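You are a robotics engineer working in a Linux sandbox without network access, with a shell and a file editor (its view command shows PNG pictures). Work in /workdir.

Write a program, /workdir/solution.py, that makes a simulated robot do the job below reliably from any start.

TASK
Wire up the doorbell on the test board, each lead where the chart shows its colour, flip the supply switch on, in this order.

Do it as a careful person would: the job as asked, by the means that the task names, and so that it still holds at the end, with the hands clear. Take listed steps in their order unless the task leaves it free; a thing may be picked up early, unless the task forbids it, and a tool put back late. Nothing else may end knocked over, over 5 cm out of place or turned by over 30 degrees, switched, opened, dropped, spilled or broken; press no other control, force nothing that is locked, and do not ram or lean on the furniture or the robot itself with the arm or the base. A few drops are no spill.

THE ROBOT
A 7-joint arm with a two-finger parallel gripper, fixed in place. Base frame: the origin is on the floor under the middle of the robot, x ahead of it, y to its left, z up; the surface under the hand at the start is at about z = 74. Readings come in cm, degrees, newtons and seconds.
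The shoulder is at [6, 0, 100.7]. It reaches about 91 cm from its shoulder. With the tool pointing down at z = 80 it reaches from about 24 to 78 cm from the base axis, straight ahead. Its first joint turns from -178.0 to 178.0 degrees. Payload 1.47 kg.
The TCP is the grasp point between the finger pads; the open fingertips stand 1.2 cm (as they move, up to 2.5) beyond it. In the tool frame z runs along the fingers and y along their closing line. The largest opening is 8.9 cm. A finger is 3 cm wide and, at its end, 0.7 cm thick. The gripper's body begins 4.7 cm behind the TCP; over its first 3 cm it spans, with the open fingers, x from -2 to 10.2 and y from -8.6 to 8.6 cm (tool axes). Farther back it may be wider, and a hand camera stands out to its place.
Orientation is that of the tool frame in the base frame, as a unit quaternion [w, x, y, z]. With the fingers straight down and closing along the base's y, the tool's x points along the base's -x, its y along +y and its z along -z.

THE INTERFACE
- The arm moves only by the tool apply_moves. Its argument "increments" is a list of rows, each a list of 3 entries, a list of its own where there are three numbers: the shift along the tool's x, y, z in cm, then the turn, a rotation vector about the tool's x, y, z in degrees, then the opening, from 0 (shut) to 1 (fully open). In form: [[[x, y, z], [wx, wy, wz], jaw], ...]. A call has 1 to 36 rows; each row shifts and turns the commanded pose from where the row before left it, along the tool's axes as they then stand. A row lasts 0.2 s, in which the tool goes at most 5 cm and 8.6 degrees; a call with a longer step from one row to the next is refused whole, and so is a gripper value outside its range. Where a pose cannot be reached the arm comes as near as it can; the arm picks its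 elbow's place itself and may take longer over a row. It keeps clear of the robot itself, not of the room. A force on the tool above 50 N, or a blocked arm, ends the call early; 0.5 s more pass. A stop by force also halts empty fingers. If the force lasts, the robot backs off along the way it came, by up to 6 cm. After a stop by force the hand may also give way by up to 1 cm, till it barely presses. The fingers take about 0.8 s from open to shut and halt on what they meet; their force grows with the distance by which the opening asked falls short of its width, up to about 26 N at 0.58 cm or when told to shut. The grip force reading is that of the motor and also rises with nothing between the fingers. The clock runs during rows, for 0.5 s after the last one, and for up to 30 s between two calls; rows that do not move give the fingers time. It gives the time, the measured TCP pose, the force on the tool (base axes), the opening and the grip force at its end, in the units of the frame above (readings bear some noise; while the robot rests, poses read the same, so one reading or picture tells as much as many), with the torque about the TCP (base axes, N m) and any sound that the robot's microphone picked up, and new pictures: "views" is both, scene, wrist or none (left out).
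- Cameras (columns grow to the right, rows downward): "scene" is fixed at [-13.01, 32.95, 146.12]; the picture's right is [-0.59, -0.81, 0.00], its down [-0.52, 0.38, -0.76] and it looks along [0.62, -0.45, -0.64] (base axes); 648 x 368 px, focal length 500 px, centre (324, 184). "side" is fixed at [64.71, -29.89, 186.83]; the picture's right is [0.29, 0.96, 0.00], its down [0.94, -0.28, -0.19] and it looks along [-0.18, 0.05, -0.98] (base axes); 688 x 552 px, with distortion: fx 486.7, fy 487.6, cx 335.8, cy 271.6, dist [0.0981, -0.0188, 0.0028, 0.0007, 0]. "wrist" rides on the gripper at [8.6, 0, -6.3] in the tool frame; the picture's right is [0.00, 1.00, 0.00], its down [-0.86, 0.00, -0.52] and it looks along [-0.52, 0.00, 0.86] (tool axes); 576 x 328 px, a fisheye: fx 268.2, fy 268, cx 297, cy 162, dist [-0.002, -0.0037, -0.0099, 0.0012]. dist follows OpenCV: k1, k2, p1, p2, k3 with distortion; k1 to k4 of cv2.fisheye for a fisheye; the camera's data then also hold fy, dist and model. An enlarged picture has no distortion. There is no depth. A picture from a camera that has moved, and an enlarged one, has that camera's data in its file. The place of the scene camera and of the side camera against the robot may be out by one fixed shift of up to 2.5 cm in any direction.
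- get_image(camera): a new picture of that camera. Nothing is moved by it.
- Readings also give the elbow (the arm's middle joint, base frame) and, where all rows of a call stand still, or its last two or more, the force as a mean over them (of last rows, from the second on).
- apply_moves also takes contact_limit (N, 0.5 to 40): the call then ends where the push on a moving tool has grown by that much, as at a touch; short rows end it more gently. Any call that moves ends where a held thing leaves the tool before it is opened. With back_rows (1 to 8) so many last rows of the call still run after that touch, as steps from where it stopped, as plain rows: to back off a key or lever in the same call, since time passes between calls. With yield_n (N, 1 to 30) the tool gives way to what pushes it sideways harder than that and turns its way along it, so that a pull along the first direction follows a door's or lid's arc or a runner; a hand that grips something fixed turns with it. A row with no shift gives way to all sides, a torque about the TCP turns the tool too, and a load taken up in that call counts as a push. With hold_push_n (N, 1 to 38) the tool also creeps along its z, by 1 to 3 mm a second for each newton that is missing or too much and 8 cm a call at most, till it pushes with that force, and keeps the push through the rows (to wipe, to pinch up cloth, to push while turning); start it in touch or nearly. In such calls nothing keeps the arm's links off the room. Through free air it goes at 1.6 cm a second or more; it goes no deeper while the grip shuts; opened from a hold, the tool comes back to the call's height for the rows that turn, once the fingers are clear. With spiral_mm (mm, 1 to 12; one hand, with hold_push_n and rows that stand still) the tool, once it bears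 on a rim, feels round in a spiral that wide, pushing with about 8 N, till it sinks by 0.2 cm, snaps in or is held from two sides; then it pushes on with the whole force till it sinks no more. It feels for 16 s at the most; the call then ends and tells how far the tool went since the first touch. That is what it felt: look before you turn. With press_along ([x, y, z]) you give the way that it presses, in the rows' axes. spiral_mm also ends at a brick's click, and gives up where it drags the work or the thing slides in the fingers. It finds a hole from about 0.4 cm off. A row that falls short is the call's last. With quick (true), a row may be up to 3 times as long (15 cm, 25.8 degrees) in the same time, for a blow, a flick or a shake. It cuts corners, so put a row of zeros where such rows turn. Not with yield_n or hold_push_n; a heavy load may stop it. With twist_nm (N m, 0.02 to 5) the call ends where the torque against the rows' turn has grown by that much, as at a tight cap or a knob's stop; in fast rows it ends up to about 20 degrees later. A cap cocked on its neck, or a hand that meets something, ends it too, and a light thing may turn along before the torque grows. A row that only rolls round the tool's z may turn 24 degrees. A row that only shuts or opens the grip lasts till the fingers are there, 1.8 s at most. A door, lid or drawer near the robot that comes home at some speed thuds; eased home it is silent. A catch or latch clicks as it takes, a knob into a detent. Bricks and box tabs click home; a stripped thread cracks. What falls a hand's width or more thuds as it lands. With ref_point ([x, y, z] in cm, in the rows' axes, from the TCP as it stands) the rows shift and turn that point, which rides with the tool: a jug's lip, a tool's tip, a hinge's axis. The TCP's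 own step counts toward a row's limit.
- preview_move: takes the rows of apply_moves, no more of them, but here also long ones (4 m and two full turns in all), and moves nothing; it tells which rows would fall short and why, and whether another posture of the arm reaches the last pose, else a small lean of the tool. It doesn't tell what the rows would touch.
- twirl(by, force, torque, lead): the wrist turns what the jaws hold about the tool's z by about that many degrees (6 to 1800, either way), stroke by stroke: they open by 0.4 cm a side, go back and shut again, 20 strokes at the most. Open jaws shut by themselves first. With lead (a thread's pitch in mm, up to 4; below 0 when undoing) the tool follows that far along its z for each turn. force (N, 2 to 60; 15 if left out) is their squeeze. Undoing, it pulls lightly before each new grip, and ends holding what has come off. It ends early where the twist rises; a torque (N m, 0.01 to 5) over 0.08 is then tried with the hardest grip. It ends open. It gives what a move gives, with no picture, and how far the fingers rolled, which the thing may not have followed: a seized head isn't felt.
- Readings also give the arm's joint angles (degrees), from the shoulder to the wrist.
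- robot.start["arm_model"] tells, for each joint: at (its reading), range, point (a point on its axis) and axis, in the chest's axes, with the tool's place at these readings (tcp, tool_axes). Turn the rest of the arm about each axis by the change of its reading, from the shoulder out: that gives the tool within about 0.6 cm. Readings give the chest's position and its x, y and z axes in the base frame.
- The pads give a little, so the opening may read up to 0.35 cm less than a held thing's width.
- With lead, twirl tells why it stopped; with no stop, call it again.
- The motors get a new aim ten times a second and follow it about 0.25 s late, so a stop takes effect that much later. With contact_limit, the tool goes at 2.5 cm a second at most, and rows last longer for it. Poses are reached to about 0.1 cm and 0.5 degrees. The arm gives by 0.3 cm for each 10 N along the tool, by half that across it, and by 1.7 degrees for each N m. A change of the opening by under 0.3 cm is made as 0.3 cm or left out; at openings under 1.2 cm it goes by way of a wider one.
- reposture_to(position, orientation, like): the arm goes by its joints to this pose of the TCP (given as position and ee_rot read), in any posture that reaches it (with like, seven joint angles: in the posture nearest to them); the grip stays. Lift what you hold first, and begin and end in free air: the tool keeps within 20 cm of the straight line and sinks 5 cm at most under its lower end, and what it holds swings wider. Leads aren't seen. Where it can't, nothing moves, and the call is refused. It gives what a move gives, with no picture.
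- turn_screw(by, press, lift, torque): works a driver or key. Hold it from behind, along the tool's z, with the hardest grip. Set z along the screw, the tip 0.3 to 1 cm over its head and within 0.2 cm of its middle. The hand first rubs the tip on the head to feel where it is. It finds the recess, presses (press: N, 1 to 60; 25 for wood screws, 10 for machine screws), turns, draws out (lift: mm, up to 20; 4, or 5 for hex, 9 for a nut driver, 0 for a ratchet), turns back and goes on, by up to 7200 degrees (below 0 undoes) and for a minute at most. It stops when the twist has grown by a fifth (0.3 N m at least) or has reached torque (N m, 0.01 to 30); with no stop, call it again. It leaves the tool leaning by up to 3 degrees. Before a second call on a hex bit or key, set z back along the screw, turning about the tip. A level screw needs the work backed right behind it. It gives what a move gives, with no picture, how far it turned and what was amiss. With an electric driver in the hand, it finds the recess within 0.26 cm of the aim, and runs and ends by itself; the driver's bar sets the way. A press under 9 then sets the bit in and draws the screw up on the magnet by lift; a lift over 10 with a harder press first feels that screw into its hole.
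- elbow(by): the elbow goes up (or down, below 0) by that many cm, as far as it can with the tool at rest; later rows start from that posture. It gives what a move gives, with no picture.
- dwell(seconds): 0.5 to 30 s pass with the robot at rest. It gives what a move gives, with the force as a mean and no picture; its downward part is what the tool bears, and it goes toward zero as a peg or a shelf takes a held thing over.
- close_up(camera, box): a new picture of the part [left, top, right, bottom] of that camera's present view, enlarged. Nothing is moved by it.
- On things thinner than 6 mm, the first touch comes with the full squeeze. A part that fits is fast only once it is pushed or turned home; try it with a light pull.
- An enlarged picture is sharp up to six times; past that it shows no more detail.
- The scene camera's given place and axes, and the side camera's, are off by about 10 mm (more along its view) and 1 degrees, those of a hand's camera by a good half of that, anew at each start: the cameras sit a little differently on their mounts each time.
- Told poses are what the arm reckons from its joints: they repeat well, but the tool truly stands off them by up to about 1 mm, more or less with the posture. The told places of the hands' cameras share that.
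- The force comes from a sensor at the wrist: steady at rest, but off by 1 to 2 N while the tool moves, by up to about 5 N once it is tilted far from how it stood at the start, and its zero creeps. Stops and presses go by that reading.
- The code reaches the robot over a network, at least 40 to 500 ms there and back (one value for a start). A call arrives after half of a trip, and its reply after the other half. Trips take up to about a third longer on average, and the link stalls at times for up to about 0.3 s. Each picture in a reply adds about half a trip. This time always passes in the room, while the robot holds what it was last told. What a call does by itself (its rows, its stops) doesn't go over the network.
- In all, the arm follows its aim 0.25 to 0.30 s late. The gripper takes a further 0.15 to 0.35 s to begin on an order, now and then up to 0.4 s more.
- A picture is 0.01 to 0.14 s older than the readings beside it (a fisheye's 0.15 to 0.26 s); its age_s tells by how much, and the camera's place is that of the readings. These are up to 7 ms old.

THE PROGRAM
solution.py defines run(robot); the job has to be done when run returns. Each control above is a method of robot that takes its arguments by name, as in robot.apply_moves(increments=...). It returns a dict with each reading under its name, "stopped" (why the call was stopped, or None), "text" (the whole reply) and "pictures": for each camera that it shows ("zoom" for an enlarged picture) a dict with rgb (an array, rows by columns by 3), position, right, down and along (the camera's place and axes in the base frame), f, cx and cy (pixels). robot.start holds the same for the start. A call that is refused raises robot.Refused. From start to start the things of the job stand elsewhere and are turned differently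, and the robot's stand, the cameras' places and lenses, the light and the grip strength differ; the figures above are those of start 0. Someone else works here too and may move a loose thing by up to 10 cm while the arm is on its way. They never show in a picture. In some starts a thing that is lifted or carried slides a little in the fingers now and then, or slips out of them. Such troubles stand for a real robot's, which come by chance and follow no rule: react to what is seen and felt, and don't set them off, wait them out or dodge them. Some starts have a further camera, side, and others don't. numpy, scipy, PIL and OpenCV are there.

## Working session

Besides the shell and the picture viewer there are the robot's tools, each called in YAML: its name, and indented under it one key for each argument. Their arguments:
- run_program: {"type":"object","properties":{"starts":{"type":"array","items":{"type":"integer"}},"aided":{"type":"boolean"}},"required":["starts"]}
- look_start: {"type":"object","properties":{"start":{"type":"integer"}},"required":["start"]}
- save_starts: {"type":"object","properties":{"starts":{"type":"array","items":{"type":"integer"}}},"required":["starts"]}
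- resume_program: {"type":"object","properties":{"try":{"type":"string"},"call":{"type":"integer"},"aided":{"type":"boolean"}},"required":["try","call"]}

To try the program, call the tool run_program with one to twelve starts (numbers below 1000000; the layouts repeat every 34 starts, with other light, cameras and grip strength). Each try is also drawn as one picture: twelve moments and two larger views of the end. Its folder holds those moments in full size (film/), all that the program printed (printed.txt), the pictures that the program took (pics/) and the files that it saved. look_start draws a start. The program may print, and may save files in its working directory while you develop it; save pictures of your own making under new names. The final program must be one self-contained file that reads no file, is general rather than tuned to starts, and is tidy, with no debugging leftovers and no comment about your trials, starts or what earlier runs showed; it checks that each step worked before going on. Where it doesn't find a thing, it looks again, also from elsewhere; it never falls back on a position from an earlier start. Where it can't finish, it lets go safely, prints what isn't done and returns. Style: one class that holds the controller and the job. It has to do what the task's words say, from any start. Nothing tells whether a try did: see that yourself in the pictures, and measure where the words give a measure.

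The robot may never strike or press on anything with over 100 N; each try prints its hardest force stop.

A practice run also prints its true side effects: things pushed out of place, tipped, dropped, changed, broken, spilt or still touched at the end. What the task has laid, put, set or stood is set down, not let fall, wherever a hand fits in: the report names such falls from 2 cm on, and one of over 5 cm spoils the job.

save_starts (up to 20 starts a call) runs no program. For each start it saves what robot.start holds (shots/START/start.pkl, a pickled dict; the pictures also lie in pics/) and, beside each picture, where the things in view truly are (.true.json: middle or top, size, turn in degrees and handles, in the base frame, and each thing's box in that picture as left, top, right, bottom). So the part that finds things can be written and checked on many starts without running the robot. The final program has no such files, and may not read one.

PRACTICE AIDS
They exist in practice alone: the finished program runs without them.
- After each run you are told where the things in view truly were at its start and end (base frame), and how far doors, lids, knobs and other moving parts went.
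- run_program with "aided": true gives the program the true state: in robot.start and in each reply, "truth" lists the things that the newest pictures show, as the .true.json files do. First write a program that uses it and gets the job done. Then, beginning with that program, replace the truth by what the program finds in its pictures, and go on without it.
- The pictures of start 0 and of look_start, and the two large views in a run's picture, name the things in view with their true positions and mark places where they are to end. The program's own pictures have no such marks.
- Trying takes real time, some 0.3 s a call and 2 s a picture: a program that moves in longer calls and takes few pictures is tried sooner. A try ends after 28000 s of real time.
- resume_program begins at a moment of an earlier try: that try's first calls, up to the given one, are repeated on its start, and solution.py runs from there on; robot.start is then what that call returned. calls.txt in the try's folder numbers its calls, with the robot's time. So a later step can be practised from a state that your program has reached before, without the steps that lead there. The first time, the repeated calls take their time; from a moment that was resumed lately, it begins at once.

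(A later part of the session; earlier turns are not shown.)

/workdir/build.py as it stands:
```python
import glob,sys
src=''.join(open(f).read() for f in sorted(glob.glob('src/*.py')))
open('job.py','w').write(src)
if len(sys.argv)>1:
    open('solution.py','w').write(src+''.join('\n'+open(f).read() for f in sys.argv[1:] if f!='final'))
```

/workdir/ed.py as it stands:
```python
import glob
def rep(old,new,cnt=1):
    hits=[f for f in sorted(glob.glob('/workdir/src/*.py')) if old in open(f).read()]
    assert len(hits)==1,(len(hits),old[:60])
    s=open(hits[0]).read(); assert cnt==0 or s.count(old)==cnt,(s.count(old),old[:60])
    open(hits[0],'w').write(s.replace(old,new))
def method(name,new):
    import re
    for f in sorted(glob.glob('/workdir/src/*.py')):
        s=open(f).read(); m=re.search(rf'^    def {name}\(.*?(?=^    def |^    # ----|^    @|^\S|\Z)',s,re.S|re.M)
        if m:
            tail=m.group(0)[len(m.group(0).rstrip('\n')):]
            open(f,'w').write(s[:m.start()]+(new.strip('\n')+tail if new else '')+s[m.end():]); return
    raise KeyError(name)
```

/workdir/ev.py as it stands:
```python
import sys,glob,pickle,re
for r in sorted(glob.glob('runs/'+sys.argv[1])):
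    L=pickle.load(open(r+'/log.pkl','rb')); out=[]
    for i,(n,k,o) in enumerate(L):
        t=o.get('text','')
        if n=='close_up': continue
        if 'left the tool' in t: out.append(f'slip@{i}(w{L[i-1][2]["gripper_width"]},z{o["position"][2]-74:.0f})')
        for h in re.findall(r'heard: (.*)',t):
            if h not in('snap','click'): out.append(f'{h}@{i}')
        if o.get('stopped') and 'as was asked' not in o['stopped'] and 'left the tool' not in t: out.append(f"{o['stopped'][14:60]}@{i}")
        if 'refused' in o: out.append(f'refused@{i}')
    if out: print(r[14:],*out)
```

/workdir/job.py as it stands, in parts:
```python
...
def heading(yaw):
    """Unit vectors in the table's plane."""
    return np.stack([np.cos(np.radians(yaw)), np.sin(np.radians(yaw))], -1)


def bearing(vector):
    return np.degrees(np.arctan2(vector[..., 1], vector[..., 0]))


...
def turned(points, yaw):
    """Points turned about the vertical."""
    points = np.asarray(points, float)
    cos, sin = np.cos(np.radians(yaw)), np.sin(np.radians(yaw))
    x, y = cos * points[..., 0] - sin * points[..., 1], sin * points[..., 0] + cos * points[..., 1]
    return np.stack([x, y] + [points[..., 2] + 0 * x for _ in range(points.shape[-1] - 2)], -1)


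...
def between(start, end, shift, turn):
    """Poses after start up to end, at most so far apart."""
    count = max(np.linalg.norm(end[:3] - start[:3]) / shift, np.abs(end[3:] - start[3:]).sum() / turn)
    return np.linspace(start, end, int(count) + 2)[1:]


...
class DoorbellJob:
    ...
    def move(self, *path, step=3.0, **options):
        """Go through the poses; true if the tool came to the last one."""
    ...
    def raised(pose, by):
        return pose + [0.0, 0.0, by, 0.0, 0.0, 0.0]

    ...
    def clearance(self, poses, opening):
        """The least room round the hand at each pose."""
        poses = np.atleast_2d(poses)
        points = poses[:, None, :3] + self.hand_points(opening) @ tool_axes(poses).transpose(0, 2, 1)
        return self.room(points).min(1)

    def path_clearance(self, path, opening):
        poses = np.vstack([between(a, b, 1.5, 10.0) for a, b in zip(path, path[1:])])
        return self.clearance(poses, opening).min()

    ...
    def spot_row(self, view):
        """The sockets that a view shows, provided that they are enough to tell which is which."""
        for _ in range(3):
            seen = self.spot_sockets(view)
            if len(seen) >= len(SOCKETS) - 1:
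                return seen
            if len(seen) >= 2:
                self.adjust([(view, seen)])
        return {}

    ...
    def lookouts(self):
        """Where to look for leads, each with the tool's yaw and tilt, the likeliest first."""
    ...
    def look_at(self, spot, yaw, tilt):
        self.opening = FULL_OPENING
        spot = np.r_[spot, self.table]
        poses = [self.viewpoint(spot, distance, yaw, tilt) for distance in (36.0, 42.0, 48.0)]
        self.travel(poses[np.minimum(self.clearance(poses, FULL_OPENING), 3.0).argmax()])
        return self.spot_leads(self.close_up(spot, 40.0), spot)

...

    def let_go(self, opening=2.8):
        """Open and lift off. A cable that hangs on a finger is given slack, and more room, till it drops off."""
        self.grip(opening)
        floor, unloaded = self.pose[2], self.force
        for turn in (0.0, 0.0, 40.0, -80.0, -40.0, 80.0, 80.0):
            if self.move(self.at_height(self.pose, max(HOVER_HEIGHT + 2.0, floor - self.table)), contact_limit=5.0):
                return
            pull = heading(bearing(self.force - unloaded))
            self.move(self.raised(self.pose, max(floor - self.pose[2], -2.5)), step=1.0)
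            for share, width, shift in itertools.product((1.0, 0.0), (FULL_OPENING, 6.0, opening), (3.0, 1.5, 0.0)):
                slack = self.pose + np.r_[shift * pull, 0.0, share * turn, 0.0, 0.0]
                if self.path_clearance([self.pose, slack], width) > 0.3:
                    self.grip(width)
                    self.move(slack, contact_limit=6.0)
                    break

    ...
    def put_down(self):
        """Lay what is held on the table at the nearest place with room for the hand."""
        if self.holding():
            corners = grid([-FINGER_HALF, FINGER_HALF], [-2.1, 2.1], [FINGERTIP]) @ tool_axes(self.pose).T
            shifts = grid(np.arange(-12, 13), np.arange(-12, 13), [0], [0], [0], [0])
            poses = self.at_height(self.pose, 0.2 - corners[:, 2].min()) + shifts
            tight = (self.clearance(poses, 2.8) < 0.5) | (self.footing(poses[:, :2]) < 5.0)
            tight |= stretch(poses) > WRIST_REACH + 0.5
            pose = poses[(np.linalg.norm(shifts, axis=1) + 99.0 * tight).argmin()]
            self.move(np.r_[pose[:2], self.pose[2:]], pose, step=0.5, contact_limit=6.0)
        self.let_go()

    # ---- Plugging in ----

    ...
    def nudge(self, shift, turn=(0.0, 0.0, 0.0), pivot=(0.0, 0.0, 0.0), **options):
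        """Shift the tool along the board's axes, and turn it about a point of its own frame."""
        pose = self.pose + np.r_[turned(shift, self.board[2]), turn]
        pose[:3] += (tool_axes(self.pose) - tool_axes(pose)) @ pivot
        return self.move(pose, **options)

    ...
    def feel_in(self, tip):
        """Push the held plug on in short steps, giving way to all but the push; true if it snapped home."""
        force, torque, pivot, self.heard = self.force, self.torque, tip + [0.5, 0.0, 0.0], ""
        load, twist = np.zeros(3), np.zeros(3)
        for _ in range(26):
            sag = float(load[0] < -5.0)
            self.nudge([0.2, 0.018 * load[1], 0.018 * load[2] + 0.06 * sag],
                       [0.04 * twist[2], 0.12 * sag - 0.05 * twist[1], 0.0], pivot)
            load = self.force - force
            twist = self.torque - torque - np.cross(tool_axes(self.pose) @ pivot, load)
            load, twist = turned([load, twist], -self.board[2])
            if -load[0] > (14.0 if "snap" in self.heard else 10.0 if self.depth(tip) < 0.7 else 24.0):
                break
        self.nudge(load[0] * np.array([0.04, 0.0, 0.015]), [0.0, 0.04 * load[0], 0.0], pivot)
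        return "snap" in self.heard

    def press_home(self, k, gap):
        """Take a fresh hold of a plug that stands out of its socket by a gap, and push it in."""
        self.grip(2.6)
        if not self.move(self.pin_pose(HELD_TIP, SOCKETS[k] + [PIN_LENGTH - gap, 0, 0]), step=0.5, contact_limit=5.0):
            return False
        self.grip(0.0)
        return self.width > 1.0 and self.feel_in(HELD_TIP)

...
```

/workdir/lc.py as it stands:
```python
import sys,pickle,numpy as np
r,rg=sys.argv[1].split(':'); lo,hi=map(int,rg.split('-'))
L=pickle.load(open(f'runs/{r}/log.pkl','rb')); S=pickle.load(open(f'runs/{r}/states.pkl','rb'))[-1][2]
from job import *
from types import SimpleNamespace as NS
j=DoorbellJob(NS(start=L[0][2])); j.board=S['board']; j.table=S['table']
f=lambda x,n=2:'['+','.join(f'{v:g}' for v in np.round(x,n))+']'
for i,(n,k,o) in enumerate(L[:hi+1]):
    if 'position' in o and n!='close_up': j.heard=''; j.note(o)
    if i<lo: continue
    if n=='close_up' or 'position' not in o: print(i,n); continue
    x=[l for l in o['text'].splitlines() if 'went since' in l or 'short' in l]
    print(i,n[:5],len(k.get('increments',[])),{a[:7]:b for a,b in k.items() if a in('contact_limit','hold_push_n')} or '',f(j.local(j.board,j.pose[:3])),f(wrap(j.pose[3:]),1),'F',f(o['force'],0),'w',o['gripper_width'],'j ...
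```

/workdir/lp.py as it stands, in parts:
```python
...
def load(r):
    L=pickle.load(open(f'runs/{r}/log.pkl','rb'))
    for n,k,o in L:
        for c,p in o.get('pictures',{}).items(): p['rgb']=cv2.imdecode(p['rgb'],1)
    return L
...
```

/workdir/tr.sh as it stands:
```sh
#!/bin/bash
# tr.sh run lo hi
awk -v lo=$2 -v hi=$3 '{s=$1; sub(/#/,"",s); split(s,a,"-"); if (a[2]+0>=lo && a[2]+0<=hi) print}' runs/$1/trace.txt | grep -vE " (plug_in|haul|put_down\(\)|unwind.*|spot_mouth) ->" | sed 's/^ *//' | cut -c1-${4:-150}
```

run_program:
  starts: [242370,23618,883388,348974,107927,370096,6571,657125,615613,168357,31414,259550]

```text
start 242370: the program ran to its end; ended at 884 s after 447 calls; force stops 0; side effects: none; picture: runs/041_start242370/film.png
truly, at the start (base frame, cm): patch lead middle [50.0, 40.4, 74.3]; banana plug middle [63.0, 43.9, 74.6], turned -88.0 degrees; banana plug middle [63.3, 37.7, 74.6], turned -88.0 degrees; patch lead middle [60.2, 31.0, 74.3]; banana plug middle [73.8, 31.2, 74.6], turned -103.0 degrees; banana plug middle [72.4, 25.1, 74.6], turned -103.0 degrees; patch lead middle [60.6, -41.9, 74.4]; banana plug middle [71.4, -35.4, 74.6], turned -80.0 degrees; banana plug middle [75.1, -41.1, 74.6], turned -76.0 degrees; patch lead middle [55.5, -44.4, 74.3]; banana plug middle [68.9, -45.7, 74.7], turned -107.0 degrees; banana plug middle [66.9, -51.6, 74.6], turned -109.0 degrees; supply switch middle [66.8, 0.7, 84.0], turned to -26.0 degrees (shut -26.0, open 26.0)
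truly, at the end (base frame, cm): patch lead middle [48.4, 5.3, 76.4]; banana plug middle [61.3, 8.7, 79.0], turned -90.0 degrees; banana plug middle [61.3, 2.1, 79.0], turned -90.0 degrees; patch lead middle [51.7, 2.1, 76.8]; banana plug middle [61.3, -9.3, 79.0], turned -90.0 degrees; banana plug middle [61.3, 13.5, 79.0], turned -90.0 degrees; patch lead middle [50.8, -12.1, 76.5]; banana plug middle [61.3, -20.7, 79.0], turned -90.0 degrees; banana plug middle [61.3, -2.7, 79.0], turned -90.0 degrees; patch lead middle [49.6, -16.4, 78.1]; banana plug middle [61.3, -14.1, 79.0], turned -90.0 degrees; banana plug middle [61.3, -25.5, 79.0], turned 88.0 degrees; supply switch middle [66.8, -1.3, 84.0], turned to 25.9 degrees (shut -26.0, open 26.0)
truly, parts that move: supply switch turns from -26 (shut) to 26 (open) degrees: -26 at the start, -26 to 25.9 on the way, 25.9 at the end
The doorbell is wired as charted and the supply is on.
redH0 redP redH0 (feel_in@132) redP yelP yelP bluP (feel_in@324) bluP blaP blaP (-0.04,-0.04) (-0.02,0.02) (0.00,0.02) (-0.06,-0.03) | real 714

start 23618: the program ran to its end; ended at 794 s after 423 calls; force stops 0; side effects: none; picture: runs/041_start23618/film.png
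truly, at the start (base frame, cm): patch lead middle [41.5, 53.1, 74.3]; banana plug middle [54.8, 50.8, 74.6], turned -113.0 degrees; banana plug middle [52.4, 45.1, 74.6], turned -113.0 degrees; patch lead middle [40.7, 39.6, 74.3]; banana plug middle [54.2, 38.7, 74.6], turned -107.0 degrees; banana plug middle [52.4, 32.8, 74.6], turned -107.0 degrees; patch lead middle [56.1, -23.2, 74.3]; banana plug middle [66.5, -15.7, 74.6], turned -119.0 degrees; banana plug middle [63.5, -21.1, 74.6], turned -119.0 degrees; patch lead middle [49.0, -39.5, 74.3]; banana plug middle [62.3, -36.6, 74.6], turned -91.0 degrees; banana plug middle [62.1, -42.8, 74.6], turned -91.0 degrees; supply switch middle [51.7, 10.7, 84.0], turned to -26.0 degrees (shut -26.0, open 26.0)
truly, at the end (base frame, cm): patch lead middle [33.4, 14.9, 76.4]; banana plug middle [46.3, 18.7, 79.0], turned -90.0 degrees; banana plug middle [46.3, 12.1, 79.0], turned -90.0 degrees; patch lead middle [37.0, 14.3, 76.2]; banana plug middle [46.3, 0.7, 79.0], turned -90.0 degrees; banana plug middle [46.3, 23.5, 79.0], turned -90.0 degrees; patch lead middle [36.6, -6.2, 76.5]; banana plug middle [46.3, 7.3, 79.0], turned -90.0 degrees; banana plug middle [46.3, -10.7, 79.0], turned -90.0 degrees; patch lead middle [33.6, -10.0, 76.4]; banana plug middle [46.3, -4.1, 79.0], turned -90.0 degrees; banana plug middle [46.3, -15.5, 79.0], turned -90.0 degrees; supply switch middle [51.7, 8.7, 84.0], turned to 25.9 degrees (shut -26.0, open 26.0); wiring chart middle [78.8, 11.8, 87.3], turned -70.0 degrees
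truly, parts that move: supply switch turns from -26 (shut) to 26 (open) degrees: -26 at the start, -26 to 25.9 on the way, 25.9 at the end
The doorbell is wired as charted and the supply is on.
redH0 redP redP yelP yelP bluP bluP blaP blaP (0.02,-0.02) (-0.02,0.02) (0.02,0.04) (0.03,0.03) | real 678

start 883388: the program ran to its end; ended at 1015 s after 455 calls; force stops 1, the hardest at 50 N; side effects: none; picture: runs/041_start883388/film.png
truly, at the start (base frame, cm): patch lead middle [47.6, 36.7, 74.3]; banana plug middle [60.2, 31.8, 74.6], turned -125.0 degrees; banana plug middle [56.7, 26.7, 74.6], turned -125.0 degrees; patch lead middle [48.9, 17.1, 74.3]; banana plug middle [62.2, 20.1, 74.6], turned -90.0 degrees; banana plug middle [62.1, 13.9, 74.6], turned -90.0 degrees; patch lead middle [61.5, -45.2, 74.3]; banana plug middle [75.0, -42.5, 74.6], turned -96.0 degrees; banana plug middle [74.3, -48.7, 74.6], turned -96.0 degrees; patch lead middle [43.7, -63.9, 74.3]; banana plug middle [56.0, -58.4, 74.6], turned -79.0 degrees; banana plug middle [57.2, -64.5, 74.6], turned -79.0 degrees; supply switch middle [56.7, -9.3, 84.0], turned to -26.0 degrees (shut -26.0, open 26.0)
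truly, at the end (base frame, cm): patch lead middle [38.4, -4.5, 76.3]; banana plug middle [51.3, -1.3, 79.0], turned -90.0 degrees; banana plug middle [51.3, -7.9, 79.0], turned -90.0 degrees; patch lead middle [41.4, -7.9, 77.2]; banana plug middle [51.3, -19.3, 79.0], turned -90.0 degrees; banana plug middle [51.3, 3.5, 79.0], turned -90.0 degrees; patch lead middle [40.6, -21.5, 76.8]; banana plug middle [51.3, -30.7, 79.0], turned -90.0 degrees; banana plug middle [51.3, -12.7, 79.0], turned -90.0 degrees; patch lead middle [38.6, -29.8, 76.3]; banana plug middle [51.3, -24.1, 79.0], turned -90.0 degrees; banana plug middle [51.3, -35.5, 79.0], turned -90.0 degrees; supply switch middle [56.7, -11.3, 84.0], turned to 25.9 degrees (shut -26.0, open 26.0)
truly, parts that move: supply switch turns from -26 (shut) to 26 (open) degrees: -26 at the start, -26 to 25.9 on the way, 25.9 at the end
The doorbell is wired as charted and the supply is on.
yelH0 yelP yelP redH9 redP redP bluP bluP blaP blaP (0.03,0.01) (-0.01,0.05) (0.00,0.02) (0.03,0.07) (feel_in@434) (0.04,0.04) | real 797

start 348974: the program ran to its end; ended at 1092 s after 556 calls; force stops 0; side effects: none; picture: runs/041_start348974/film.png
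truly, at the start (base frame, cm): patch lead middle [51.3, 49.9, 74.3]; banana plug middle [64.7, 51.7, 74.6], turned -95.0 degrees; banana plug middle [64.1, 45.5, 74.6], turned -95.0 degrees; patch lead middle [53.6, 40.3, 74.3]; banana plug middle [67.1, 38.7, 74.6], turned -110.0 degrees; banana plug middle [65.0, 32.9, 74.6], turned -110.0 degrees; patch lead middle [54.7, -26.8, 74.4]; banana plug middle [68.4, -24.6, 74.6], turned -92.0 degrees; banana plug middle [67.3, -29.8, 74.6], turned -90.0 degrees; patch lead middle [57.3, -36.0, 74.4]; banana plug middle [70.3, -38.9, 74.6], turned -113.0 degrees; banana plug middle [67.9, -44.7, 74.6], turned -116.0 degrees; supply switch middle [61.7, 10.7, 84.0], turned to -26.0 degrees (shut -26.0, open 26.0)
truly, at the end (base frame, cm): patch lead middle [43.4, 15.6, 76.3]; banana plug middle [56.3, 18.7, 79.0], turned -90.0 degrees; banana plug middle [56.3, 12.1, 79.0], turned -90.0 degrees; patch lead middle [46.8, 12.2, 76.7]; banana plug middle [56.3, 0.7, 79.0], turned -90.0 degrees; banana plug middle [56.3, 23.5, 79.0], turned -90.0 degrees; patch lead middle [48.1, -1.2, 76.0]; banana plug middle [56.3, -10.7, 79.0], turned -90.0 degrees; banana plug middle [56.3, 7.3, 79.0], turned -90.0 degrees; patch lead middle [45.7, -12.5, 76.7]; banana plug middle [56.3, -15.5, 79.0], turned -90.0 degrees; banana plug middle [56.3, -4.1, 79.0], turned -90.0 degrees; supply switch middle [61.7, 8.7, 84.0], turned to 25.9 degrees (shut -26.0, open 26.0)
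truly, parts that move: supply switch turns from -26 (shut) to 26 (open) degrees: -26 at the start, -26 to 25.9 on the way, 25.9 at the end
The doorbell is wired as charted and the supply is on.
redP redH0 redP yelH5 yelP (carry@196) yelH0! yelH18 bluP bluP blaP blaP yelH13 yelP (0.01,-0.03) (-0.01,0.03) (-0.01,0.03) (0.08,0.04) (feel_in@539) (0.02,0.04) | real 884

start 107927: the program ran to its end; ended at 862 s after 460 calls; force stops 0; side effects: none; picture: runs/041_start107927/film.png
truly, at the start (base frame, cm): patch lead middle [57.2, 20.8, 74.3]; banana plug middle [69.5, 25.9, 74.6], turned -88.0 degrees; banana plug middle [70.8, 19.8, 74.7], turned -81.0 degrees; patch lead middle [58.7, 16.9, 74.4]; banana plug middle [72.7, 13.7, 74.6], turned -117.0 degrees; banana plug middle [68.4, 8.6, 74.6], turned -108.0 degrees; patch lead middle [49.9, -47.4, 74.3]; banana plug middle [63.3, -45.4, 74.6], turned -95.0 degrees; banana plug middle [62.8, -51.6, 74.6], turned -95.0 degrees; patch lead middle [44.3, -69.1, 74.3]; banana plug middle [54.4, -60.0, 74.6], turned -61.0 degrees; banana plug middle [57.4, -65.4, 74.6], turned -61.0 degrees; supply switch middle [56.7, -9.3, 84.0], turned to -26.0 degrees (shut -26.0, open 26.0)
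truly, at the end (base frame, cm): patch lead middle [40.8, -8.4, 78.0]; banana plug middle [51.3, -7.9, 79.0], turned -139.0 degrees; banana plug middle [51.3, -1.3, 79.0], turned -51.0 degrees; patch lead middle [42.7, -8.3, 77.0]; banana plug middle [51.3, -19.3, 79.0], turned -90.0 degrees; banana plug middle [51.3, 3.5, 79.0], turned -90.0 degrees; patch lead middle [41.0, -21.9, 76.3]; banana plug middle [51.3, -30.7, 79.0], turned -90.0 degrees; banana plug middle [51.3, -12.7, 79.0], turned -90.0 degrees; patch lead middle [38.6, -29.8, 76.4]; banana plug middle [51.3, -24.1, 79.0], turned -90.0 degrees; banana plug middle [51.3, -35.5, 79.0], turned -90.0 degrees; supply switch middle [56.7, -11.3, 84.0], turned to 25.9 degrees (shut -26.0, open 26.0)
truly, parts that move: supply switch turns from -26 (shut) to 26 (open) degrees: -26 at the start, -26 to 25.9 on the way, 25.9 at the end
The doorbell is wired as charted and the supply is on.
redH0 redP redH0 redP yelH0 yelP yelP bluP bluP blaP blaH0 blaP (0.02,-0.04) (-0.02,-0.00) (0.01,0.01) (-0.00,-0.00) | real 775

start 370096: the program ran to its end; ended at 884 s after 442 calls; force stops 0; side effects: none; picture: runs/041_start370096/film.png
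truly, at the start (base frame, cm): patch lead middle [59.1, 36.3, 74.3]; banana plug middle [72.3, 39.1, 74.6], turned -91.0 degrees; banana plug middle [72.2, 32.9, 74.6], turned -91.0 degrees; patch lead middle [60.2, 25.8, 74.8]; banana plug middle [72.7, 29.4, 74.6], turned -82.0 degrees; banana plug middle [73.6, 23.3, 74.6], turned -82.0 degrees; patch lead middle [39.9, -39.5, 74.3]; banana plug middle [50.6, -31.1, 74.6], turned -65.0 degrees; banana plug middle [53.2, -36.7, 74.6], turned -65.0 degrees; patch lead middle [53.3, -45.5, 74.3]; banana plug middle [66.8, -43.5, 74.6], turned -95.0 degrees; banana plug middle [66.2, -49.6, 74.6], turned -95.0 degrees; supply switch middle [56.7, 5.7, 84.0], turned to -26.0 degrees (shut -26.0, open 26.0)
truly, at the end (base frame, cm): patch lead middle [38.5, 10.8, 76.3]; banana plug middle [51.3, 13.7, 79.0], turned -90.0 degrees; banana plug middle [51.3, 7.1, 79.0], turned -90.0 degrees; patch lead middle [42.4, 6.8, 76.8]; banana plug middle [51.3, -4.3, 79.0], turned -90.0 degrees; banana plug middle [51.3, 18.5, 79.0], turned -90.0 degrees; patch lead middle [40.7, -6.7, 76.7]; banana plug middle [51.3, -15.7, 79.0], turned -90.0 degrees; banana plug middle [51.3, 2.3, 79.0], turned -90.0 degrees; patch lead middle [38.6, -15.1, 76.4]; banana plug middle [51.3, -9.1, 79.0], turned -90.0 degrees; banana plug middle [51.3, -20.5, 79.0], turned -90.0 degrees; supply switch middle [56.7, 3.7, 84.0], turned to 25.9 degrees (shut -26.0, open 26.0)
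truly, parts that move: supply switch turns from -26 (shut) to 26 (open) degrees: -26 at the start, -26 to 25.9 on the way, 25.9 at the end
The doorbell is wired as charted and the supply is on.
bluP bluP blaH0 blaP blaP redP redP yelH0 yelP yelP (0.06,0.02) (feel_in@416) (0.05,0.04) (0.01,0.03) (0.05,0.05) (0.02,0.04) | real 707

start 6571: the program ran to its end; ended at 882 s after 444 calls; force stops 0; side effects: none; picture: runs/041_start6571/film.png
truly, at the start (base frame, cm): patch lead middle [53.1, 45.6, 74.3]; banana plug middle [66.2, 49.2, 74.6], turned -88.0 degrees; banana plug middle [66.4, 43.0, 74.6], turned -88.0 degrees; patch lead middle [73.9, 30.0, 74.3]; banana plug middle [85.5, 30.2, 74.6], turned -79.0 degrees; banana plug middle [86.6, 24.1, 74.6], turned -79.0 degrees; patch lead middle [54.9, -27.6, 74.3]; banana plug middle [68.3, -25.4, 74.6], turned -94.0 degrees; banana plug middle [67.9, -31.6, 74.6], turned -94.0 degrees; patch lead middle [48.2, -46.4, 74.3]; banana plug middle [59.2, -38.5, 74.6], turned -68.0 degrees; banana plug middle [61.6, -44.2, 74.6], turned -68.0 degrees; supply switch middle [66.8, 10.7, 84.0], turned to -26.0 degrees (shut -26.0, open 26.0)
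truly, at the end (base frame, cm): patch lead middle [48.4, 15.3, 76.3]; banana plug middle [61.3, 18.7, 79.0], turned -90.0 degrees; banana plug middle [61.3, 12.1, 79.0], turned -90.0 degrees; patch lead middle [49.8, 13.4, 76.7]; banana plug middle [61.3, 23.5, 79.0], turned -90.0 degrees; banana plug middle [61.3, 0.7, 79.0], turned -90.0 degrees; patch lead middle [50.6, -1.4, 77.0]; banana plug middle [61.3, -10.7, 79.0], turned -90.0 degrees; banana plug middle [61.3, 7.3, 79.0], turned -90.0 degrees; patch lead middle [48.6, -9.7, 76.4]; banana plug middle [61.3, -4.1, 79.0], turned -90.0 degrees; banana plug middle [61.3, -15.5, 79.0], turned -90.0 degrees; supply switch middle [66.8, 8.7, 84.0], turned to 25.9 degrees (shut -26.0, open 26.0)
truly, parts that move: supply switch turns from -26 (shut) to 26 (open) degrees: -26 at the start, -26 to 25.9 on the way, 25.9 at the end
The doorbell is wired as charted and the supply is on.
(take@24) bluH0! bluH0 bluP bluH0 bluP blaP blaP redP redP yelP yelP (-0.05,-0.07) (-0.03,0.03) (-0.06,0.04) (-0.04,0.02) | real 727

start 657125: the program ran to its end; ended at 1057 s after 448 calls; force stops 0; side effects: none; picture: runs/041_start657125/film.png
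truly, at the start (base frame, cm): patch lead middle [70.2, 26.3, 74.3]; banana plug middle [83.7, 27.4, 74.6], turned -99.0 degrees; banana plug middle [82.8, 21.3, 74.6], turned -99.0 degrees; patch lead middle [54.6, 26.8, 74.3]; banana plug middle [68.1, 27.7, 74.7], turned -99.0 degrees; banana plug middle [67.1, 21.6, 74.6], turned -99.0 degrees; patch lead middle [64.2, -32.6, 74.3]; banana plug middle [78.1, -31.4, 74.6], turned -118.0 degrees; banana plug middle [75.2, -36.8, 74.6], turned -118.0 degrees; patch lead middle [59.3, -51.0, 74.3]; banana plug middle [70.3, -43.1, 74.6], turned -68.0 degrees; banana plug middle [72.6, -48.9, 74.6], turned -68.0 degrees; supply switch middle [66.8, 0.7, 84.0], turned to -26.0 degrees (shut -26.0, open 26.0)
truly, at the end (base frame, cm): patch lead middle [48.4, 5.6, 76.3]; banana plug middle [61.3, 8.7, 79.0], turned -90.0 degrees; banana plug middle [61.3, 2.1, 79.0], turned -90.0 degrees; patch lead middle [51.8, 2.0, 76.7]; banana plug middle [61.3, -9.3, 79.0], turned -90.0 degrees; banana plug middle [61.3, 13.5, 79.0], turned -90.0 degrees; patch lead middle [57.2, -12.7, 76.5]; banana plug middle [61.3, -20.7, 79.0], turned -90.0 degrees; banana plug middle [61.3, -2.7, 79.0], turned -90.0 degrees; patch lead middle [48.6, -19.8, 76.4]; banana plug middle [61.3, -14.1, 79.0], turned -90.0 degrees; banana plug middle [61.3, -25.5, 79.0], turned -90.0 degrees; supply switch middle [66.8, -1.3, 84.0], turned to 25.9 degrees (shut -26.0, open 26.0)
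truly, parts that move: supply switch turns from -26 (shut) to 26 (open) degrees: -26 at the start, -26 to 25.9 on the way, 25.9 at the end
The doorbell is wired as charted and the supply is on.
redH0 redP redP yelH0 yelP yelP bluP bluP blaH0 blaP blaP (-0.02,-0.04) (-0.03,0.01) (-0.02,0.03) (-0.08,-0.06) | real 826

start 615613: the program ran to its end; ended at 865 s after 460 calls; force stops 0; side effects: none; picture: runs/041_start615613/film.png
truly, at the start (base frame, cm): patch lead middle [53.1, 45.6, 74.3]; banana plug middle [66.2, 49.2, 74.6], turned -88.0 degrees; banana plug middle [66.4, 43.0, 74.6], turned -88.0 degrees; patch lead middle [73.9, 30.0, 74.3]; banana plug middle [85.5, 30.2, 74.6], turned -79.0 degrees; banana plug middle [86.6, 24.1, 74.6], turned -79.0 degrees; patch lead middle [54.9, -27.6, 74.3]; banana plug middle [68.3, -25.4, 74.6], turned -94.0 degrees; banana plug middle [67.9, -31.6, 74.6], turned -94.0 degrees; patch lead middle [48.2, -46.4, 74.3]; banana plug middle [59.2, -38.5, 74.6], turned -68.0 degrees; banana plug middle [61.6, -44.2, 74.6], turned -68.0 degrees; supply switch middle [66.8, 10.7, 84.0], turned to -26.0 degrees (shut -26.0, open 26.0)
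truly, at the end (base frame, cm): patch lead middle [48.5, 14.9, 76.2]; banana plug middle [61.3, 18.7, 79.0], turned -90.0 degrees; banana plug middle [61.3, 12.1, 79.0], turned -90.0 degrees; patch lead middle [51.6, 11.9, 77.0]; banana plug middle [61.3, 0.7, 79.0], turned -90.0 degrees; banana plug middle [61.3, 23.5, 79.0], turned -90.0 degrees; patch lead middle [50.7, -1.4, 76.7]; banana plug middle [61.3, -10.7, 79.0], turned -90.0 degrees; banana plug middle [61.3, 7.3, 79.0], turned -90.0 degrees; patch lead middle [48.6, -9.7, 76.4]; banana plug middle [61.3, -4.1, 79.0], turned -90.0 degrees; banana plug middle [61.3, -15.5, 79.0], turned -90.0 degrees; supply switch middle [66.8, 8.7, 84.0], turned to 25.9 degrees (shut -26.0, open 26.0)
truly, parts that move: supply switch turns from -26 (shut) to 26 (open) degrees: -26 at the start, -26 to 25.9 on the way, 25.9 at the end
The doorbell is wired as charted and the supply is on.
(carry@34) bluH0! blaH0 blaP blaP (take@149) bluH0! bluH27 bluP bluP redP redP yelP yelP (-0.05,-0.11) (-0.04,-0.02) (-0.00,0.02) (-0.04,-0.02) | real 717

start 168357: the program ran to its end; ended at 929 s after 427 calls; force stops 0; side effects: none; picture: runs/041_start168357/film.png
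truly, at the start (base frame, cm): patch lead middle [39.1, 32.1, 74.3]; banana plug middle [51.3, 38.2, 74.6], turned -77.0 degrees; banana plug middle [52.7, 32.2, 74.6], turned -77.0 degrees; patch lead middle [45.3, 24.2, 74.3]; banana plug middle [58.4, 27.9, 74.6], turned -87.0 degrees; banana plug middle [58.7, 21.7, 74.6], turned -87.0 degrees; patch lead middle [53.3, -34.7, 74.3]; banana plug middle [66.9, -35.0, 74.6], turned -105.0 degrees; banana plug middle [65.3, -41.0, 74.6], turned -105.0 degrees; patch lead middle [41.0, -52.5, 74.3]; banana plug middle [51.7, -44.1, 74.6], turned -65.0 degrees; banana plug middle [54.3, -49.7, 74.6], turned -65.0 degrees; supply switch middle [56.7, 0.7, 84.0], turned to -26.0 degrees (shut -26.0, open 26.0)
truly, at the end (base frame, cm): patch lead middle [38.4, 5.2, 76.4]; banana plug middle [51.3, 8.7, 79.0], turned -90.0 degrees; banana plug middle [51.3, 2.1, 79.0], turned -90.0 degrees; patch lead middle [41.7, 1.9, 76.8]; banana plug middle [51.3, -9.3, 79.0], turned -90.0 degrees; banana plug middle [51.3, 13.5, 79.0], turned -90.0 degrees; patch lead middle [40.7, -11.8, 76.6]; banana plug middle [51.3, -20.7, 79.0], turned -90.0 degrees; banana plug middle [51.3, -2.7, 79.0], turned -90.0 degrees; patch lead middle [38.6, -19.9, 76.4]; banana plug middle [51.3, -14.1, 79.0], turned -90.0 degrees; banana plug middle [51.3, -25.5, 79.0], turned -90.0 degrees; supply switch middle [56.7, -1.3, 84.0], turned to 25.9 degrees (shut -26.0, open 26.0)
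truly, parts that move: supply switch turns from -26 (shut) to 26 (open) degrees: -26 at the start, -26 to 25.9 on the way, 25.9 at the end
The doorbell is wired as charted and the supply is on.
redP redP yelP yelP bluP bluP blaP blaP (0.04,0.00) (0.02,0.04) (0.06,0.06) (feel_in@391) (feel_in@405) (0.04,0.05) (0.03,0.04) | real 732

start 31414: the program ran to its end; ended at 929 s after 524 calls; force stops 0; side effects: none; picture: runs/041_start31414/film.png
truly, at the start (base frame, cm): patch lead middle [51.3, 49.9, 74.3]; banana plug middle [64.7, 51.7, 74.6], turned -95.0 degrees; banana plug middle [64.1, 45.5, 74.6], turned -95.0 degrees; patch lead middle [53.6, 40.3, 74.3]; banana plug middle [67.1, 38.7, 74.6], turned -110.0 degrees; banana plug middle [65.0, 32.9, 74.6], turned -110.0 degrees; patch lead middle [54.7, -26.8, 74.4]; banana plug middle [68.4, -24.6, 74.6], turned -92.0 degrees; banana plug middle [67.3, -29.8, 74.6], turned -90.0 degrees; patch lead middle [57.3, -36.0, 74.4]; banana plug middle [70.3, -38.9, 74.6], turned -113.0 degrees; banana plug middle [67.9, -44.7, 74.6], turned -116.0 degrees; supply switch middle [61.8, 10.7, 84.0], turned to -26.0 degrees (shut -26.0, open 26.0)
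truly, at the end (base frame, cm): patch lead middle [43.4, 15.6, 76.3]; banana plug middle [56.3, 18.7, 79.0], turned -90.0 degrees; banana plug middle [56.3, 12.1, 79.0], turned -90.0 degrees; patch lead middle [46.5, 12.2, 77.1]; banana plug middle [56.3, 0.7, 79.0], turned -90.0 degrees; banana plug middle [56.3, 23.5, 79.0], turned -90.0 degrees; patch lead middle [47.7, -2.5, 76.3]; banana plug middle [56.3, -10.7, 79.0], turned -90.0 degrees; banana plug middle [56.3, 7.3, 79.0], turned -90.0 degrees; patch lead middle [45.1, -7.9, 76.5]; banana plug middle [56.3, -15.5, 79.0], turned -90.0 degrees; banana plug middle [56.3, -4.1, 79.0], turned -90.0 degrees; supply switch middle [61.8, 8.7, 84.0], turned to 25.9 degrees (shut -26.0, open 26.0)
truly, parts that move: supply switch turns from -26 (shut) to 26 (open) degrees: -26 at the start, -26 to 25.9 on the way, 25.9 at the end
The doorbell is wired as charted and the supply is on.
redP redH0 redP yelH4 yelP (carry@198) yelH0! yelH0 yelP bluP bluP blaP blaP (0.03,0.01) (-0.01,0.05) (0.06,0.08) (feel_in@460) (feel_in@474) (0.05,0.05) (0.07,0.07) (feel_in@494) (feel_in@507) (0.05,0.06) | real 840

start 259550: the program ran to its end; ended at 870 s after 436 calls; force stops 0; side effects: none; picture: runs/041_start259550/film.png
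truly, at the start (base frame, cm): patch lead middle [56.6, 23.2, 74.7]; banana plug middle [66.1, 32.6, 74.6], turned -60.0 degrees; banana plug middle [69.3, 27.2, 74.6], turned -60.0 degrees; patch lead middle [48.5, 24.9, 74.3]; banana plug middle [61.3, 20.6, 74.6], turned -122.0 degrees; banana plug middle [58.1, 15.3, 74.6], turned -122.0 degrees; patch lead middle [44.4, -40.6, 74.3]; banana plug middle [57.9, -39.4, 74.6], turned -98.0 degrees; banana plug middle [57.0, -45.5, 74.6], turned -98.0 degrees; patch lead middle [34.9, -47.6, 74.3]; banana plug middle [47.6, -52.3, 74.6], turned -124.0 degrees; banana plug middle [44.1, -57.5, 74.6], turned -124.0 degrees; supply switch middle [51.7, -4.3, 84.0], turned to -26.0 degrees (shut -26.0, open 26.0)
truly, at the end (base frame, cm): patch lead middle [33.5, 0.4, 76.4]; banana plug middle [46.3, 3.7, 79.0], turned -90.0 degrees; banana plug middle [46.3, -2.9, 79.0], turned -90.0 degrees; patch lead middle [35.5, -2.1, 77.9]; banana plug middle [46.3, -14.3, 79.0], turned -90.0 degrees; banana plug middle [46.3, 8.5, 79.0], turned 90.0 degrees; patch lead middle [34.4, -16.3, 76.3]; banana plug middle [46.3, -25.7, 79.0], turned 90.0 degrees; banana plug middle [46.3, -7.7, 79.0], turned -90.0 degrees; patch lead middle [33.6, -24.8, 76.4]; banana plug middle [46.3, -19.1, 79.0], turned -90.0 degrees; banana plug middle [46.3, -30.5, 79.0], turned -90.0 degrees; supply switch middle [51.7, -6.3, 84.0], turned to 25.9 degrees (shut -26.0, open 26.0); wiring chart middle [80.9, -8.4, 87.3], turned -78.0 degrees
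truly, parts that move: supply switch turns from -26 (shut) to 26 (open) degrees: -26 at the start, -26 to 25.9 on the way, 25.9 at the end
The doorbell is wired as charted and the supply is on.
redP redH0 redP yelP yelP blaP blaH0 bluP bluH0 bluP blaP (0.02,-0.02) (-0.02,0.04) (-0.00,0.02) (0.01,0.03) | real 778
```

```bash
cd /workdir && cat > fs.py <<'E'
import pickle,sys,glob,numpy as np
for f in sorted(glob.glob(f'runs/{sys.argv[1]}/log.pkl')):
    for i,(n,k,o) in enumerate(pickle.load(open(f,'rb'))):
        if o.get('stopped') and ('contact_limit' not in k or 'limit at' in o['stopped']) or ('force' in o and np.linalg.norm(o['force'])>30): print(f[5:-8],i,n,o.get('force'),(o.get('stopped') or '')[:110])
E
python3 fs.py '041*'; python3 fs.py '034*'; python3 ev.py '041*';  python3 ev.py '034*'; i=$(python3 fs.py '041_start883388' | grep "limit at" | awk '{print $2}' | head -1); python3 lc.py 041_start883388:$((i-5))-$((i+4)) 50; ./tr.sh 041_start883388 $((i-10)) $((i+8)) 120
```

```text
041_start883388 437 apply_moves [-2.1, 0.7, -1.4] stopped in row 3: the force on the tool passed its limit at 50 N (the readings are from after the stop); the c
034_start873163 32 apply_moves [-0.4, 0.5, 0.5] stopped in row 1: the held thing left the tool; the commanded pose is now the measured one
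107927 thud@39
883388  3: the force on the tool passed its limit at @437
873163 slip@32(w1.93,z4)
432 apply 2  [-2.2,-19.4,6.56] [-0.5,-0.5,0.8] F [-23,4,1] w 1.29 j7 134 el 123  
433 apply 2  [-2.19,-19.4,6.57] [-0.5,-0.5,0.8] F [-26,4,2] w 1.29 j7 134 el 123  
434 apply 2  [-2.19,-19.39,6.57] [-0.2,-0.7,0.3] F [-12,1,-0] w 1.29 j7 134 el 123  
435 apply 1  [-2.19,-19.41,6.58] [-0.1,-0.7,0.3] F [-1,-0,-0] w 2.57 j7 134 el 123  
436 apply 4 {'contact': 5.0} [-1.61,-19.24,9.52] [0,0.2,0.1] F [-4,1,3] w 2.57 j7 135 el 124 stopped in row 2: the force on the tool changed by 
437 apply 4  [-1.6,-19.21,8.93] [0.2,0,0.3] F [-2,1,-1] w 2.57 j7 135 el 124 stopped in row 3: the force on the tool passed its 
438 apply 1  [-1.61,-19.31,9.05] [0.2,0.1,0.3] F [-0,0,-0] w 8.88 j7 134 el 124  
439 apply 3 {'contact': 6.0} [-4.61,-18.94,8.89] [0.1,0.1,0.3] F [0,1,-0] w 8.88 j7 133 el 125  
440 apply 3 {'contact': 5.0} [-4.63,-18.87,14.07] [0.1,0.1,0.3] F [-0,0,-0] w 8.88 j7 134 el 126  
441 apply 9  [6.6,-17.15,18.73] [0,-12.1,-0.3] F [-2,0,0] w 8.88 j7 146 el 117  
#425-434 feel_in -> False w1.29
#422-434 press_home(7,0.07) -> False w1.29
#441-443 plug_gaps(3) -> (0.04,0.04) w8.88
#406-443 check_plugs() -> None w8.88
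```

```bash
cd /workdir && python3 - <<'E'
from ed import *
rep('''            pull = heading(bearing(self.force - unloaded))
            self.move(self.raised(self.pose, max(floor - self.pose[2], -2.5)), step=1.0)
''','''            pull = heading(bearing(self.force - unloaded))
            if self.force[2] < unloaded[2]:
                self.move(self.raised(self.pose, max(floor - self.pose[2], -2.5)), step=0.25, contact_limit=7.0)
''')
rep('''        self.nudge(load[0] * np.array([0.04, 0.0, 0.015]), [0.0, 0.04 * load[0], 0.0], pivot)
        return "snap"''','''        for _ in range(3):
            self.nudge(load[0] * np.array([0.04, 0.0, 0.015]), [0.0, 0.04 * load[0], 0.0], pivot)
            load = turned(self.force - force, -self.board[2])
            if -load[0] < 7.0:
                break
        return "snap"''')
E
python3 lc.py 041_start107927:28-41 40; ./tr.sh 041_start107927 18 45 130 | grep -E "next_plan|spot_leads"; python3 lc.py 034_start873163:27-33 40;  ./tr.sh 034_start873163 18 45 130 | grep -E "next_plan|spot_leads"
```

```text
28 apply 4  [10.39,-29.42,7.71] [-5,10.2,-0.2] F [-0,-0,0] w 2.64 j7 161 el 109  
29 apply 17 {'contact': 5.0} [10.47,-29.19,2.99] [-5,10.3,-0.1] F [-0,-0,0] w 2.64 j7 162 el 107  
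30 apply 12 {'contact': 4.0} [10.43,-29.26,2.6] [-4.9,9.8,0.1] F [-0,0,0] w 2.64 j7 161 el 107 stopped in row 12: the force on the tool 
31 apply 2  [10.45,-29.26,2.6] [-4.9,9.9,0.1] F [-1,0,0] w 2.64 j7 161 el 107  
32 apply 1  [10.45,-29.26,2.61] [-4.8,9.9,0.1] F [-0,-0,0] w 1.27 j7 161 el 107  
33 apply 2 {'contact': 6.0} [10.48,-29.23,4.53] [-4.8,9.9,0.1] F [0,0,-0] w 1.27 j7 161 el 108  
34 apply 8 {'contact': 6.0} [-9.02,-30.01,4.52] [-4.5,9.9,0] F [0,0,0] w 1.27 j7 158 el 117  
35 apply 4 {'contact': 6.0} [-10.01,-21.98,4.44] [-4.5,9.9,0] F [-0,-0,-0] w 1.27 j7 166 el 121  
36 apply 7 {'contact': 6.0} [-10.05,-22.01,2.97] [-4.5,9.9,0] F [-0,-0,-0] w 1.27 j7 164 el 121  
37 apply 1  [-10.05,-22.01,2.97] [-4.5,9.9,0] F [-0,0,0] w 2.79 j7 164 el 121  
38 apply 5 {'contact': 5.0} [-10.09,-22,13.97] [-4.5,10,0] F [0,-0,0] w 2.85 j7 156 el 125  
39 apply 6  [-5.23,-23.59,25.87] [-20.8,-9.6,-0] F [0,0,-0] w 8.87 j7 174 el 122  heard: thud
40 dwell 0  [-5.26,-23.62,25.86] [-20.8,-9.6,-0] F [0,0,-0] w 8.87 j7 174 el 122  
41 close_up
#22-21 spot_leads -> <> w8.87
#25-24 spot_leads -> <red[10,-29,-4]0.98 red[10,-36,-5]0.96 yellow[2,-44,28]0.97 yellow[5,-50,30]0.96> w8.87
#19-24 next_plan() -> <red cost 47 rope 0 at [10,-29,-4,10,0] open 2.6 goal [-10,-22]> w8.87
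#28-27 spot_leads -> <red[10,-36,-5]1.00 red[10,-29,-5]1.00> w2.64
#42-41 spot_leads -> <red[-5,-20,48]0.98 red[9,-35,6]0.95> w8.87
#39-41 next_plan() -> <red cost 11 rope 0 at [-6,-21,36,0,0] open 3.0 goal None> w8.87
#45-44 spot_leads -> <red[-5,-20,48]1.00> w2.94
27 apply 11 {'contact': 4.0} [22.69,19,3.63] [-9.6,30.2,24] F [-0,-0,3] w 4.25 j7 -129 el 104  
28 apply 2  [22.68,19.01,3.64] [-9.6,30.2,24] F [-0,-0,3] w 4.19 j7 -129 el 104  
29 apply 1  [22.66,18.99,3.45] [-9.6,30.2,24] F [0,0,-0] w 1.93 j7 -129 el 104  
30 apply 11 {'contact': 4.0} [22.65,19.02,3.28] [-9.6,30.2,23.9] F [-0,0,1] w 1.93 j7 -129 el 104 stopped in row 10: the force on the tool 
31 apply 2  [22.67,19.01,3.28] [-9.6,30.2,24] F [-0,0,0] w 1.93 j7 -129 el 104  
32 apply 1  [22.81,18.93,3.86] [-9.6,30.5,24.2] F [-0,0,0] w 0.0 j7 -129 el 104 stopped in row 1: the held thing left th 
33 apply 1  [22.8,18.91,3.84] [-9.4,30.6,24.3] F [-0,0,-0] w 4.16 j7 -129 el 104  
#22-21 spot_leads -> <blue[24,20,11]0.80> w8.87
#19-21 next_plan() -> <blue cost 82 rope 0 at [23,19,-9,30,24] open 4.2 goal [-6,32]> w8.87
#25-24 spot_leads -> <blue[24,20,11]0.99 blue[23,26,11]0.95> w4.19
#38-37 spot_leads -> <black[3,39,5]0.82 blue[23,26,10]0.92 blue[24,21,4]0.92> w8.87
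#35-37 next_plan() -> <blue cost 102 rope 0 at [23,20,164,-30,-24] open 4.2 goal [-6,32]> w8.87
#43-42 spot_leads -> <blue[23,26,11]1.00> w4.16
```

```bash
cd /workdir && python3 - <<'E'
from ed import *
rep('''pose, step=0.5, contact_limit=6.0)
        self.let_go()
''','''pose, step=0.5, contact_limit=6.0)
        way_up = [self.pose, self.raised(self.pose, 6.0)]
        self.let_go(max((width for width in (4.0, 5.2, 6.4) if self.path_clearance(way_up, width) > 0.8), default=2.8))
''')
rep('def let_go(self, opening=2.8):','def let_go(self, opening):')
rep('''        poses = np.vstack([between(a, b, 1.5, 10.0) for a, b in zip(path, path[1:])])''','''        poses = np.vstack([between(a, b, 1.5, 10.0) for a, b in zip(path, path[1:])])''')
rep('way_up = [self.pose, self.raised(self.pose, 6.0)]','way_up = [self.raised(self.pose, by) for by in (0.0, 1.5, 3.0, 4.5)]')
rep('if self.path_clearance(way_up, width) > 0.8), default=2.8))','if self.clearance(way_up, width).min() > 0.5), default=2.8))')
E
grep -n "let_go(" src/*; awk 'length>120{print FILENAME": "FNR": "length}' src/*; cat > e9.py <<'E'
def exp(j,r):
    if j.key.endswith(':35'):
        j.put_down(); r.get_image(camera='wrist'); j.look_at(*j.lookouts()[0]); print('heard',repr(j.heard))
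    else:
        j.opening=2.6; j.press_home(7,0.07); j.let_go(2.6)
E
python3 mkres.py e9.py 041_start107927:35 041_start883388:421
```

```text
src/50_do.py:25:    def let_go(self, opening):
src/50_do.py:67:        self.let_go(plan.opening)
src/50_do.py:129:        self.let_go(max((width for width in (4.0, 5.2, 6.4) if self.clearance(way_up, width).min() > 0.5), default=2.8))
src/50_do.py:267:                self.let_go(plan.opening)
src/50_do.py:280:        self.let_go(plan.opening)
src/50_do.py:301:            self.let_go(2.6)
src/50_do.py:355:                    self.let_go(2.6)
```

resume_program:
  try: "041_start107927"
  call: 35

```text
start 107927: the program ran to its end; ended at 82 s after 7 calls; force stops 0; side effects: none; picture: runs/042_start107927/film.png
truly, at the start (base frame, cm): patch lead middle [57.2, 20.8, 74.3]; banana plug middle [69.5, 25.9, 74.6], turned -88.0 degrees; banana plug middle [70.8, 19.8, 74.7], turned -81.0 degrees; patch lead middle [58.7, 16.9, 74.4]; banana plug middle [72.7, 13.7, 74.6], turned -117.0 degrees; banana plug middle [68.4, 8.6, 74.6], turned -108.0 degrees; patch lead middle [49.9, -47.4, 74.3]; banana plug middle [63.3, -45.4, 74.6], turned -95.0 degrees; banana plug middle [62.8, -51.6, 74.6], turned -95.0 degrees; patch lead middle [44.3, -69.1, 74.3]; banana plug middle [54.4, -60.0, 74.6], turned -61.0 degrees; banana plug middle [57.4, -65.4, 74.6], turned -61.0 degrees; supply switch middle [56.7, -9.3, 84.0], turned to -26.0 degrees (shut -26.0, open 26.0)
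truly, at the end (base frame, cm): patch lead middle [57.2, 20.8, 74.3]; banana plug middle [69.5, 25.9, 74.6], turned -88.0 degrees; banana plug middle [70.8, 19.8, 74.7], turned -81.0 degrees; patch lead middle [58.7, 16.9, 74.4]; banana plug middle [72.7, 13.7, 74.6], turned -117.0 degrees; banana plug middle [68.4, 8.6, 74.6], turned -108.0 degrees; patch lead middle [44.2, -52.3, 74.3]; banana plug middle [43.2, -37.6, 74.6], turned -40.0 degrees; banana plug middle [62.4, -51.4, 74.6], turned -83.0 degrees; patch lead middle [44.3, -69.1, 74.3]; banana plug middle [54.4, -60.0, 74.6], turned -61.0 degrees; banana plug middle [57.4, -65.4, 74.6], turned -61.0 degrees; supply switch middle [56.7, -9.3, 84.0], turned to -26.0 degrees (shut -26.0, open 26.0); wiring chart middle [82.4, -21.5, 87.3], turned -83.0 degrees
truly, parts that move: supply switch turns from -26 (shut) to 26 (open) degrees: -26 at the start, -26 to -26 on the way, -26 at the end
heard ''
 | real 7
```

resume_program:
  try: "041_start883388"
  call: 421

```text
start 883388: the program ran to its end; ended at 976 s after 16 calls; force stops 0; side effects: none; picture: runs/043_start883388/film.png
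truly, at the start (base frame, cm): patch lead middle [47.6, 36.7, 74.3]; banana plug middle [60.2, 31.8, 74.6], turned -125.0 degrees; banana plug middle [56.7, 26.7, 74.6], turned -125.0 degrees; patch lead middle [48.9, 17.1, 74.3]; banana plug middle [62.2, 20.1, 74.6], turned -90.0 degrees; banana plug middle [62.1, 13.9, 74.6], turned -90.0 degrees; patch lead middle [61.5, -45.2, 74.3]; banana plug middle [75.0, -42.5, 74.6], turned -96.0 degrees; banana plug middle [74.3, -48.7, 74.6], turned -96.0 degrees; patch lead middle [43.7, -63.9, 74.3]; banana plug middle [56.0, -58.4, 74.6], turned -79.0 degrees; banana plug middle [57.2, -64.5, 74.6], turned -79.0 degrees; supply switch middle [56.7, -9.3, 84.0], turned to -26.0 degrees (shut -26.0, open 26.0)
truly, at the end (base frame, cm): patch lead middle [38.4, -4.5, 76.3]; banana plug middle [51.3, -1.3, 79.0], turned -90.0 degrees; banana plug middle [51.3, -7.9, 79.0], turned -90.0 degrees; patch lead middle [41.4, -7.9, 77.2]; banana plug middle [51.3, -19.3, 79.0], turned -90.0 degrees; banana plug middle [51.3, 3.5, 79.0], turned -90.0 degrees; patch lead middle [40.6, -21.5, 76.8]; banana plug middle [51.3, -30.7, 79.0], turned -90.0 degrees; banana plug middle [51.3, -12.7, 79.0], turned -90.0 degrees; patch lead middle [38.6, -29.8, 76.3]; banana plug middle [51.3, -24.1, 79.0], turned -90.0 degrees; banana plug middle [51.3, -35.5, 79.0], turned -90.0 degrees; supply switch middle [56.7, -9.3, 84.0], turned to -26.0 degrees (shut -26.0, open 26.0); wiring chart middle [81.1, -16.6, 87.3], turned -83.0 degrees
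truly, parts that move: supply switch turns from -26 (shut) to 26 (open) degrees: -26 at the start, -26 to -26 on the way, -26 at the end
(feel_in@14) | real 19
```

```bash
cd /workdir && python3 lc.py 042_start107927:1-6 30; python3 lc.py 043_start883388:9-20 30
```

```text
1 apply 7 {'contact': 6.0} [-9.98,-22.02,2.88] [-4.5,9.9,0] F [-0,-0,0] w 1.27 j7 164 el 121  
2 apply 1  [-9.99,-22.01,2.86] [-4.5,9.9,0] F [-0,-0,0] w 6.45 j7 164 el 121  
3 apply 5 {'contact': 5.0} [-10.02,-21.99,14.04] [-4.5,9.9,0] F [0,-0,-0] w 6.45 j7 156 el 125  
4 get_image
5 apply 6  [-5.33,-23.62,25.82] [-20.9,-9.7,-0.1] F [0,0,-0] w 8.87 j7 174 el 122  
6 dwell 0  [-5.34,-23.63,25.82] [-20.9,-9.7,-0.1] F [0,0,-0] w 8.87 j7 174 el 122  
9 apply 2  [-2.21,-19.39,6.54] [-0.6,-0.3,0.7] F [-18,3,1] w 1.29 j7 134 el 123  
10 apply 2  [-2.21,-19.4,6.54] [-0.5,-0.3,0.7] F [-22,5,2] w 1.29 j7 134 el 123  
11 apply 2  [-2.2,-19.39,6.55] [-0.5,-0.5,0.7] F [-23,4,0] w 1.29 j7 134 el 123  
12 apply 2  [-2.19,-19.41,6.56] [-0.1,-0.8,0.7] F [-27,4,2] w 1.29 j7 134 el 123  
13 apply 2  [-2.2,-19.4,6.56] [-0.1,-0.6,0.5] F [-10,-0,-2] w 1.29 j7 134 el 123  
14 apply 2  [-2.2,-19.39,6.56] [-0.1,-0.6,-0] F [-4,-2,-2] w 1.29 j7 134 el 123  
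15 apply 1  [-2.2,-19.4,6.56] [0,-0.6,0] F [-0,1,-0] w 2.57 j7 134 el 123  
16 apply 4 {'contact': 5.0} [-1.92,-19.11,14.14] [0.5,-0.2,0.5] F [-1,0,-0] w 2.57 j7 136 el 125  
```

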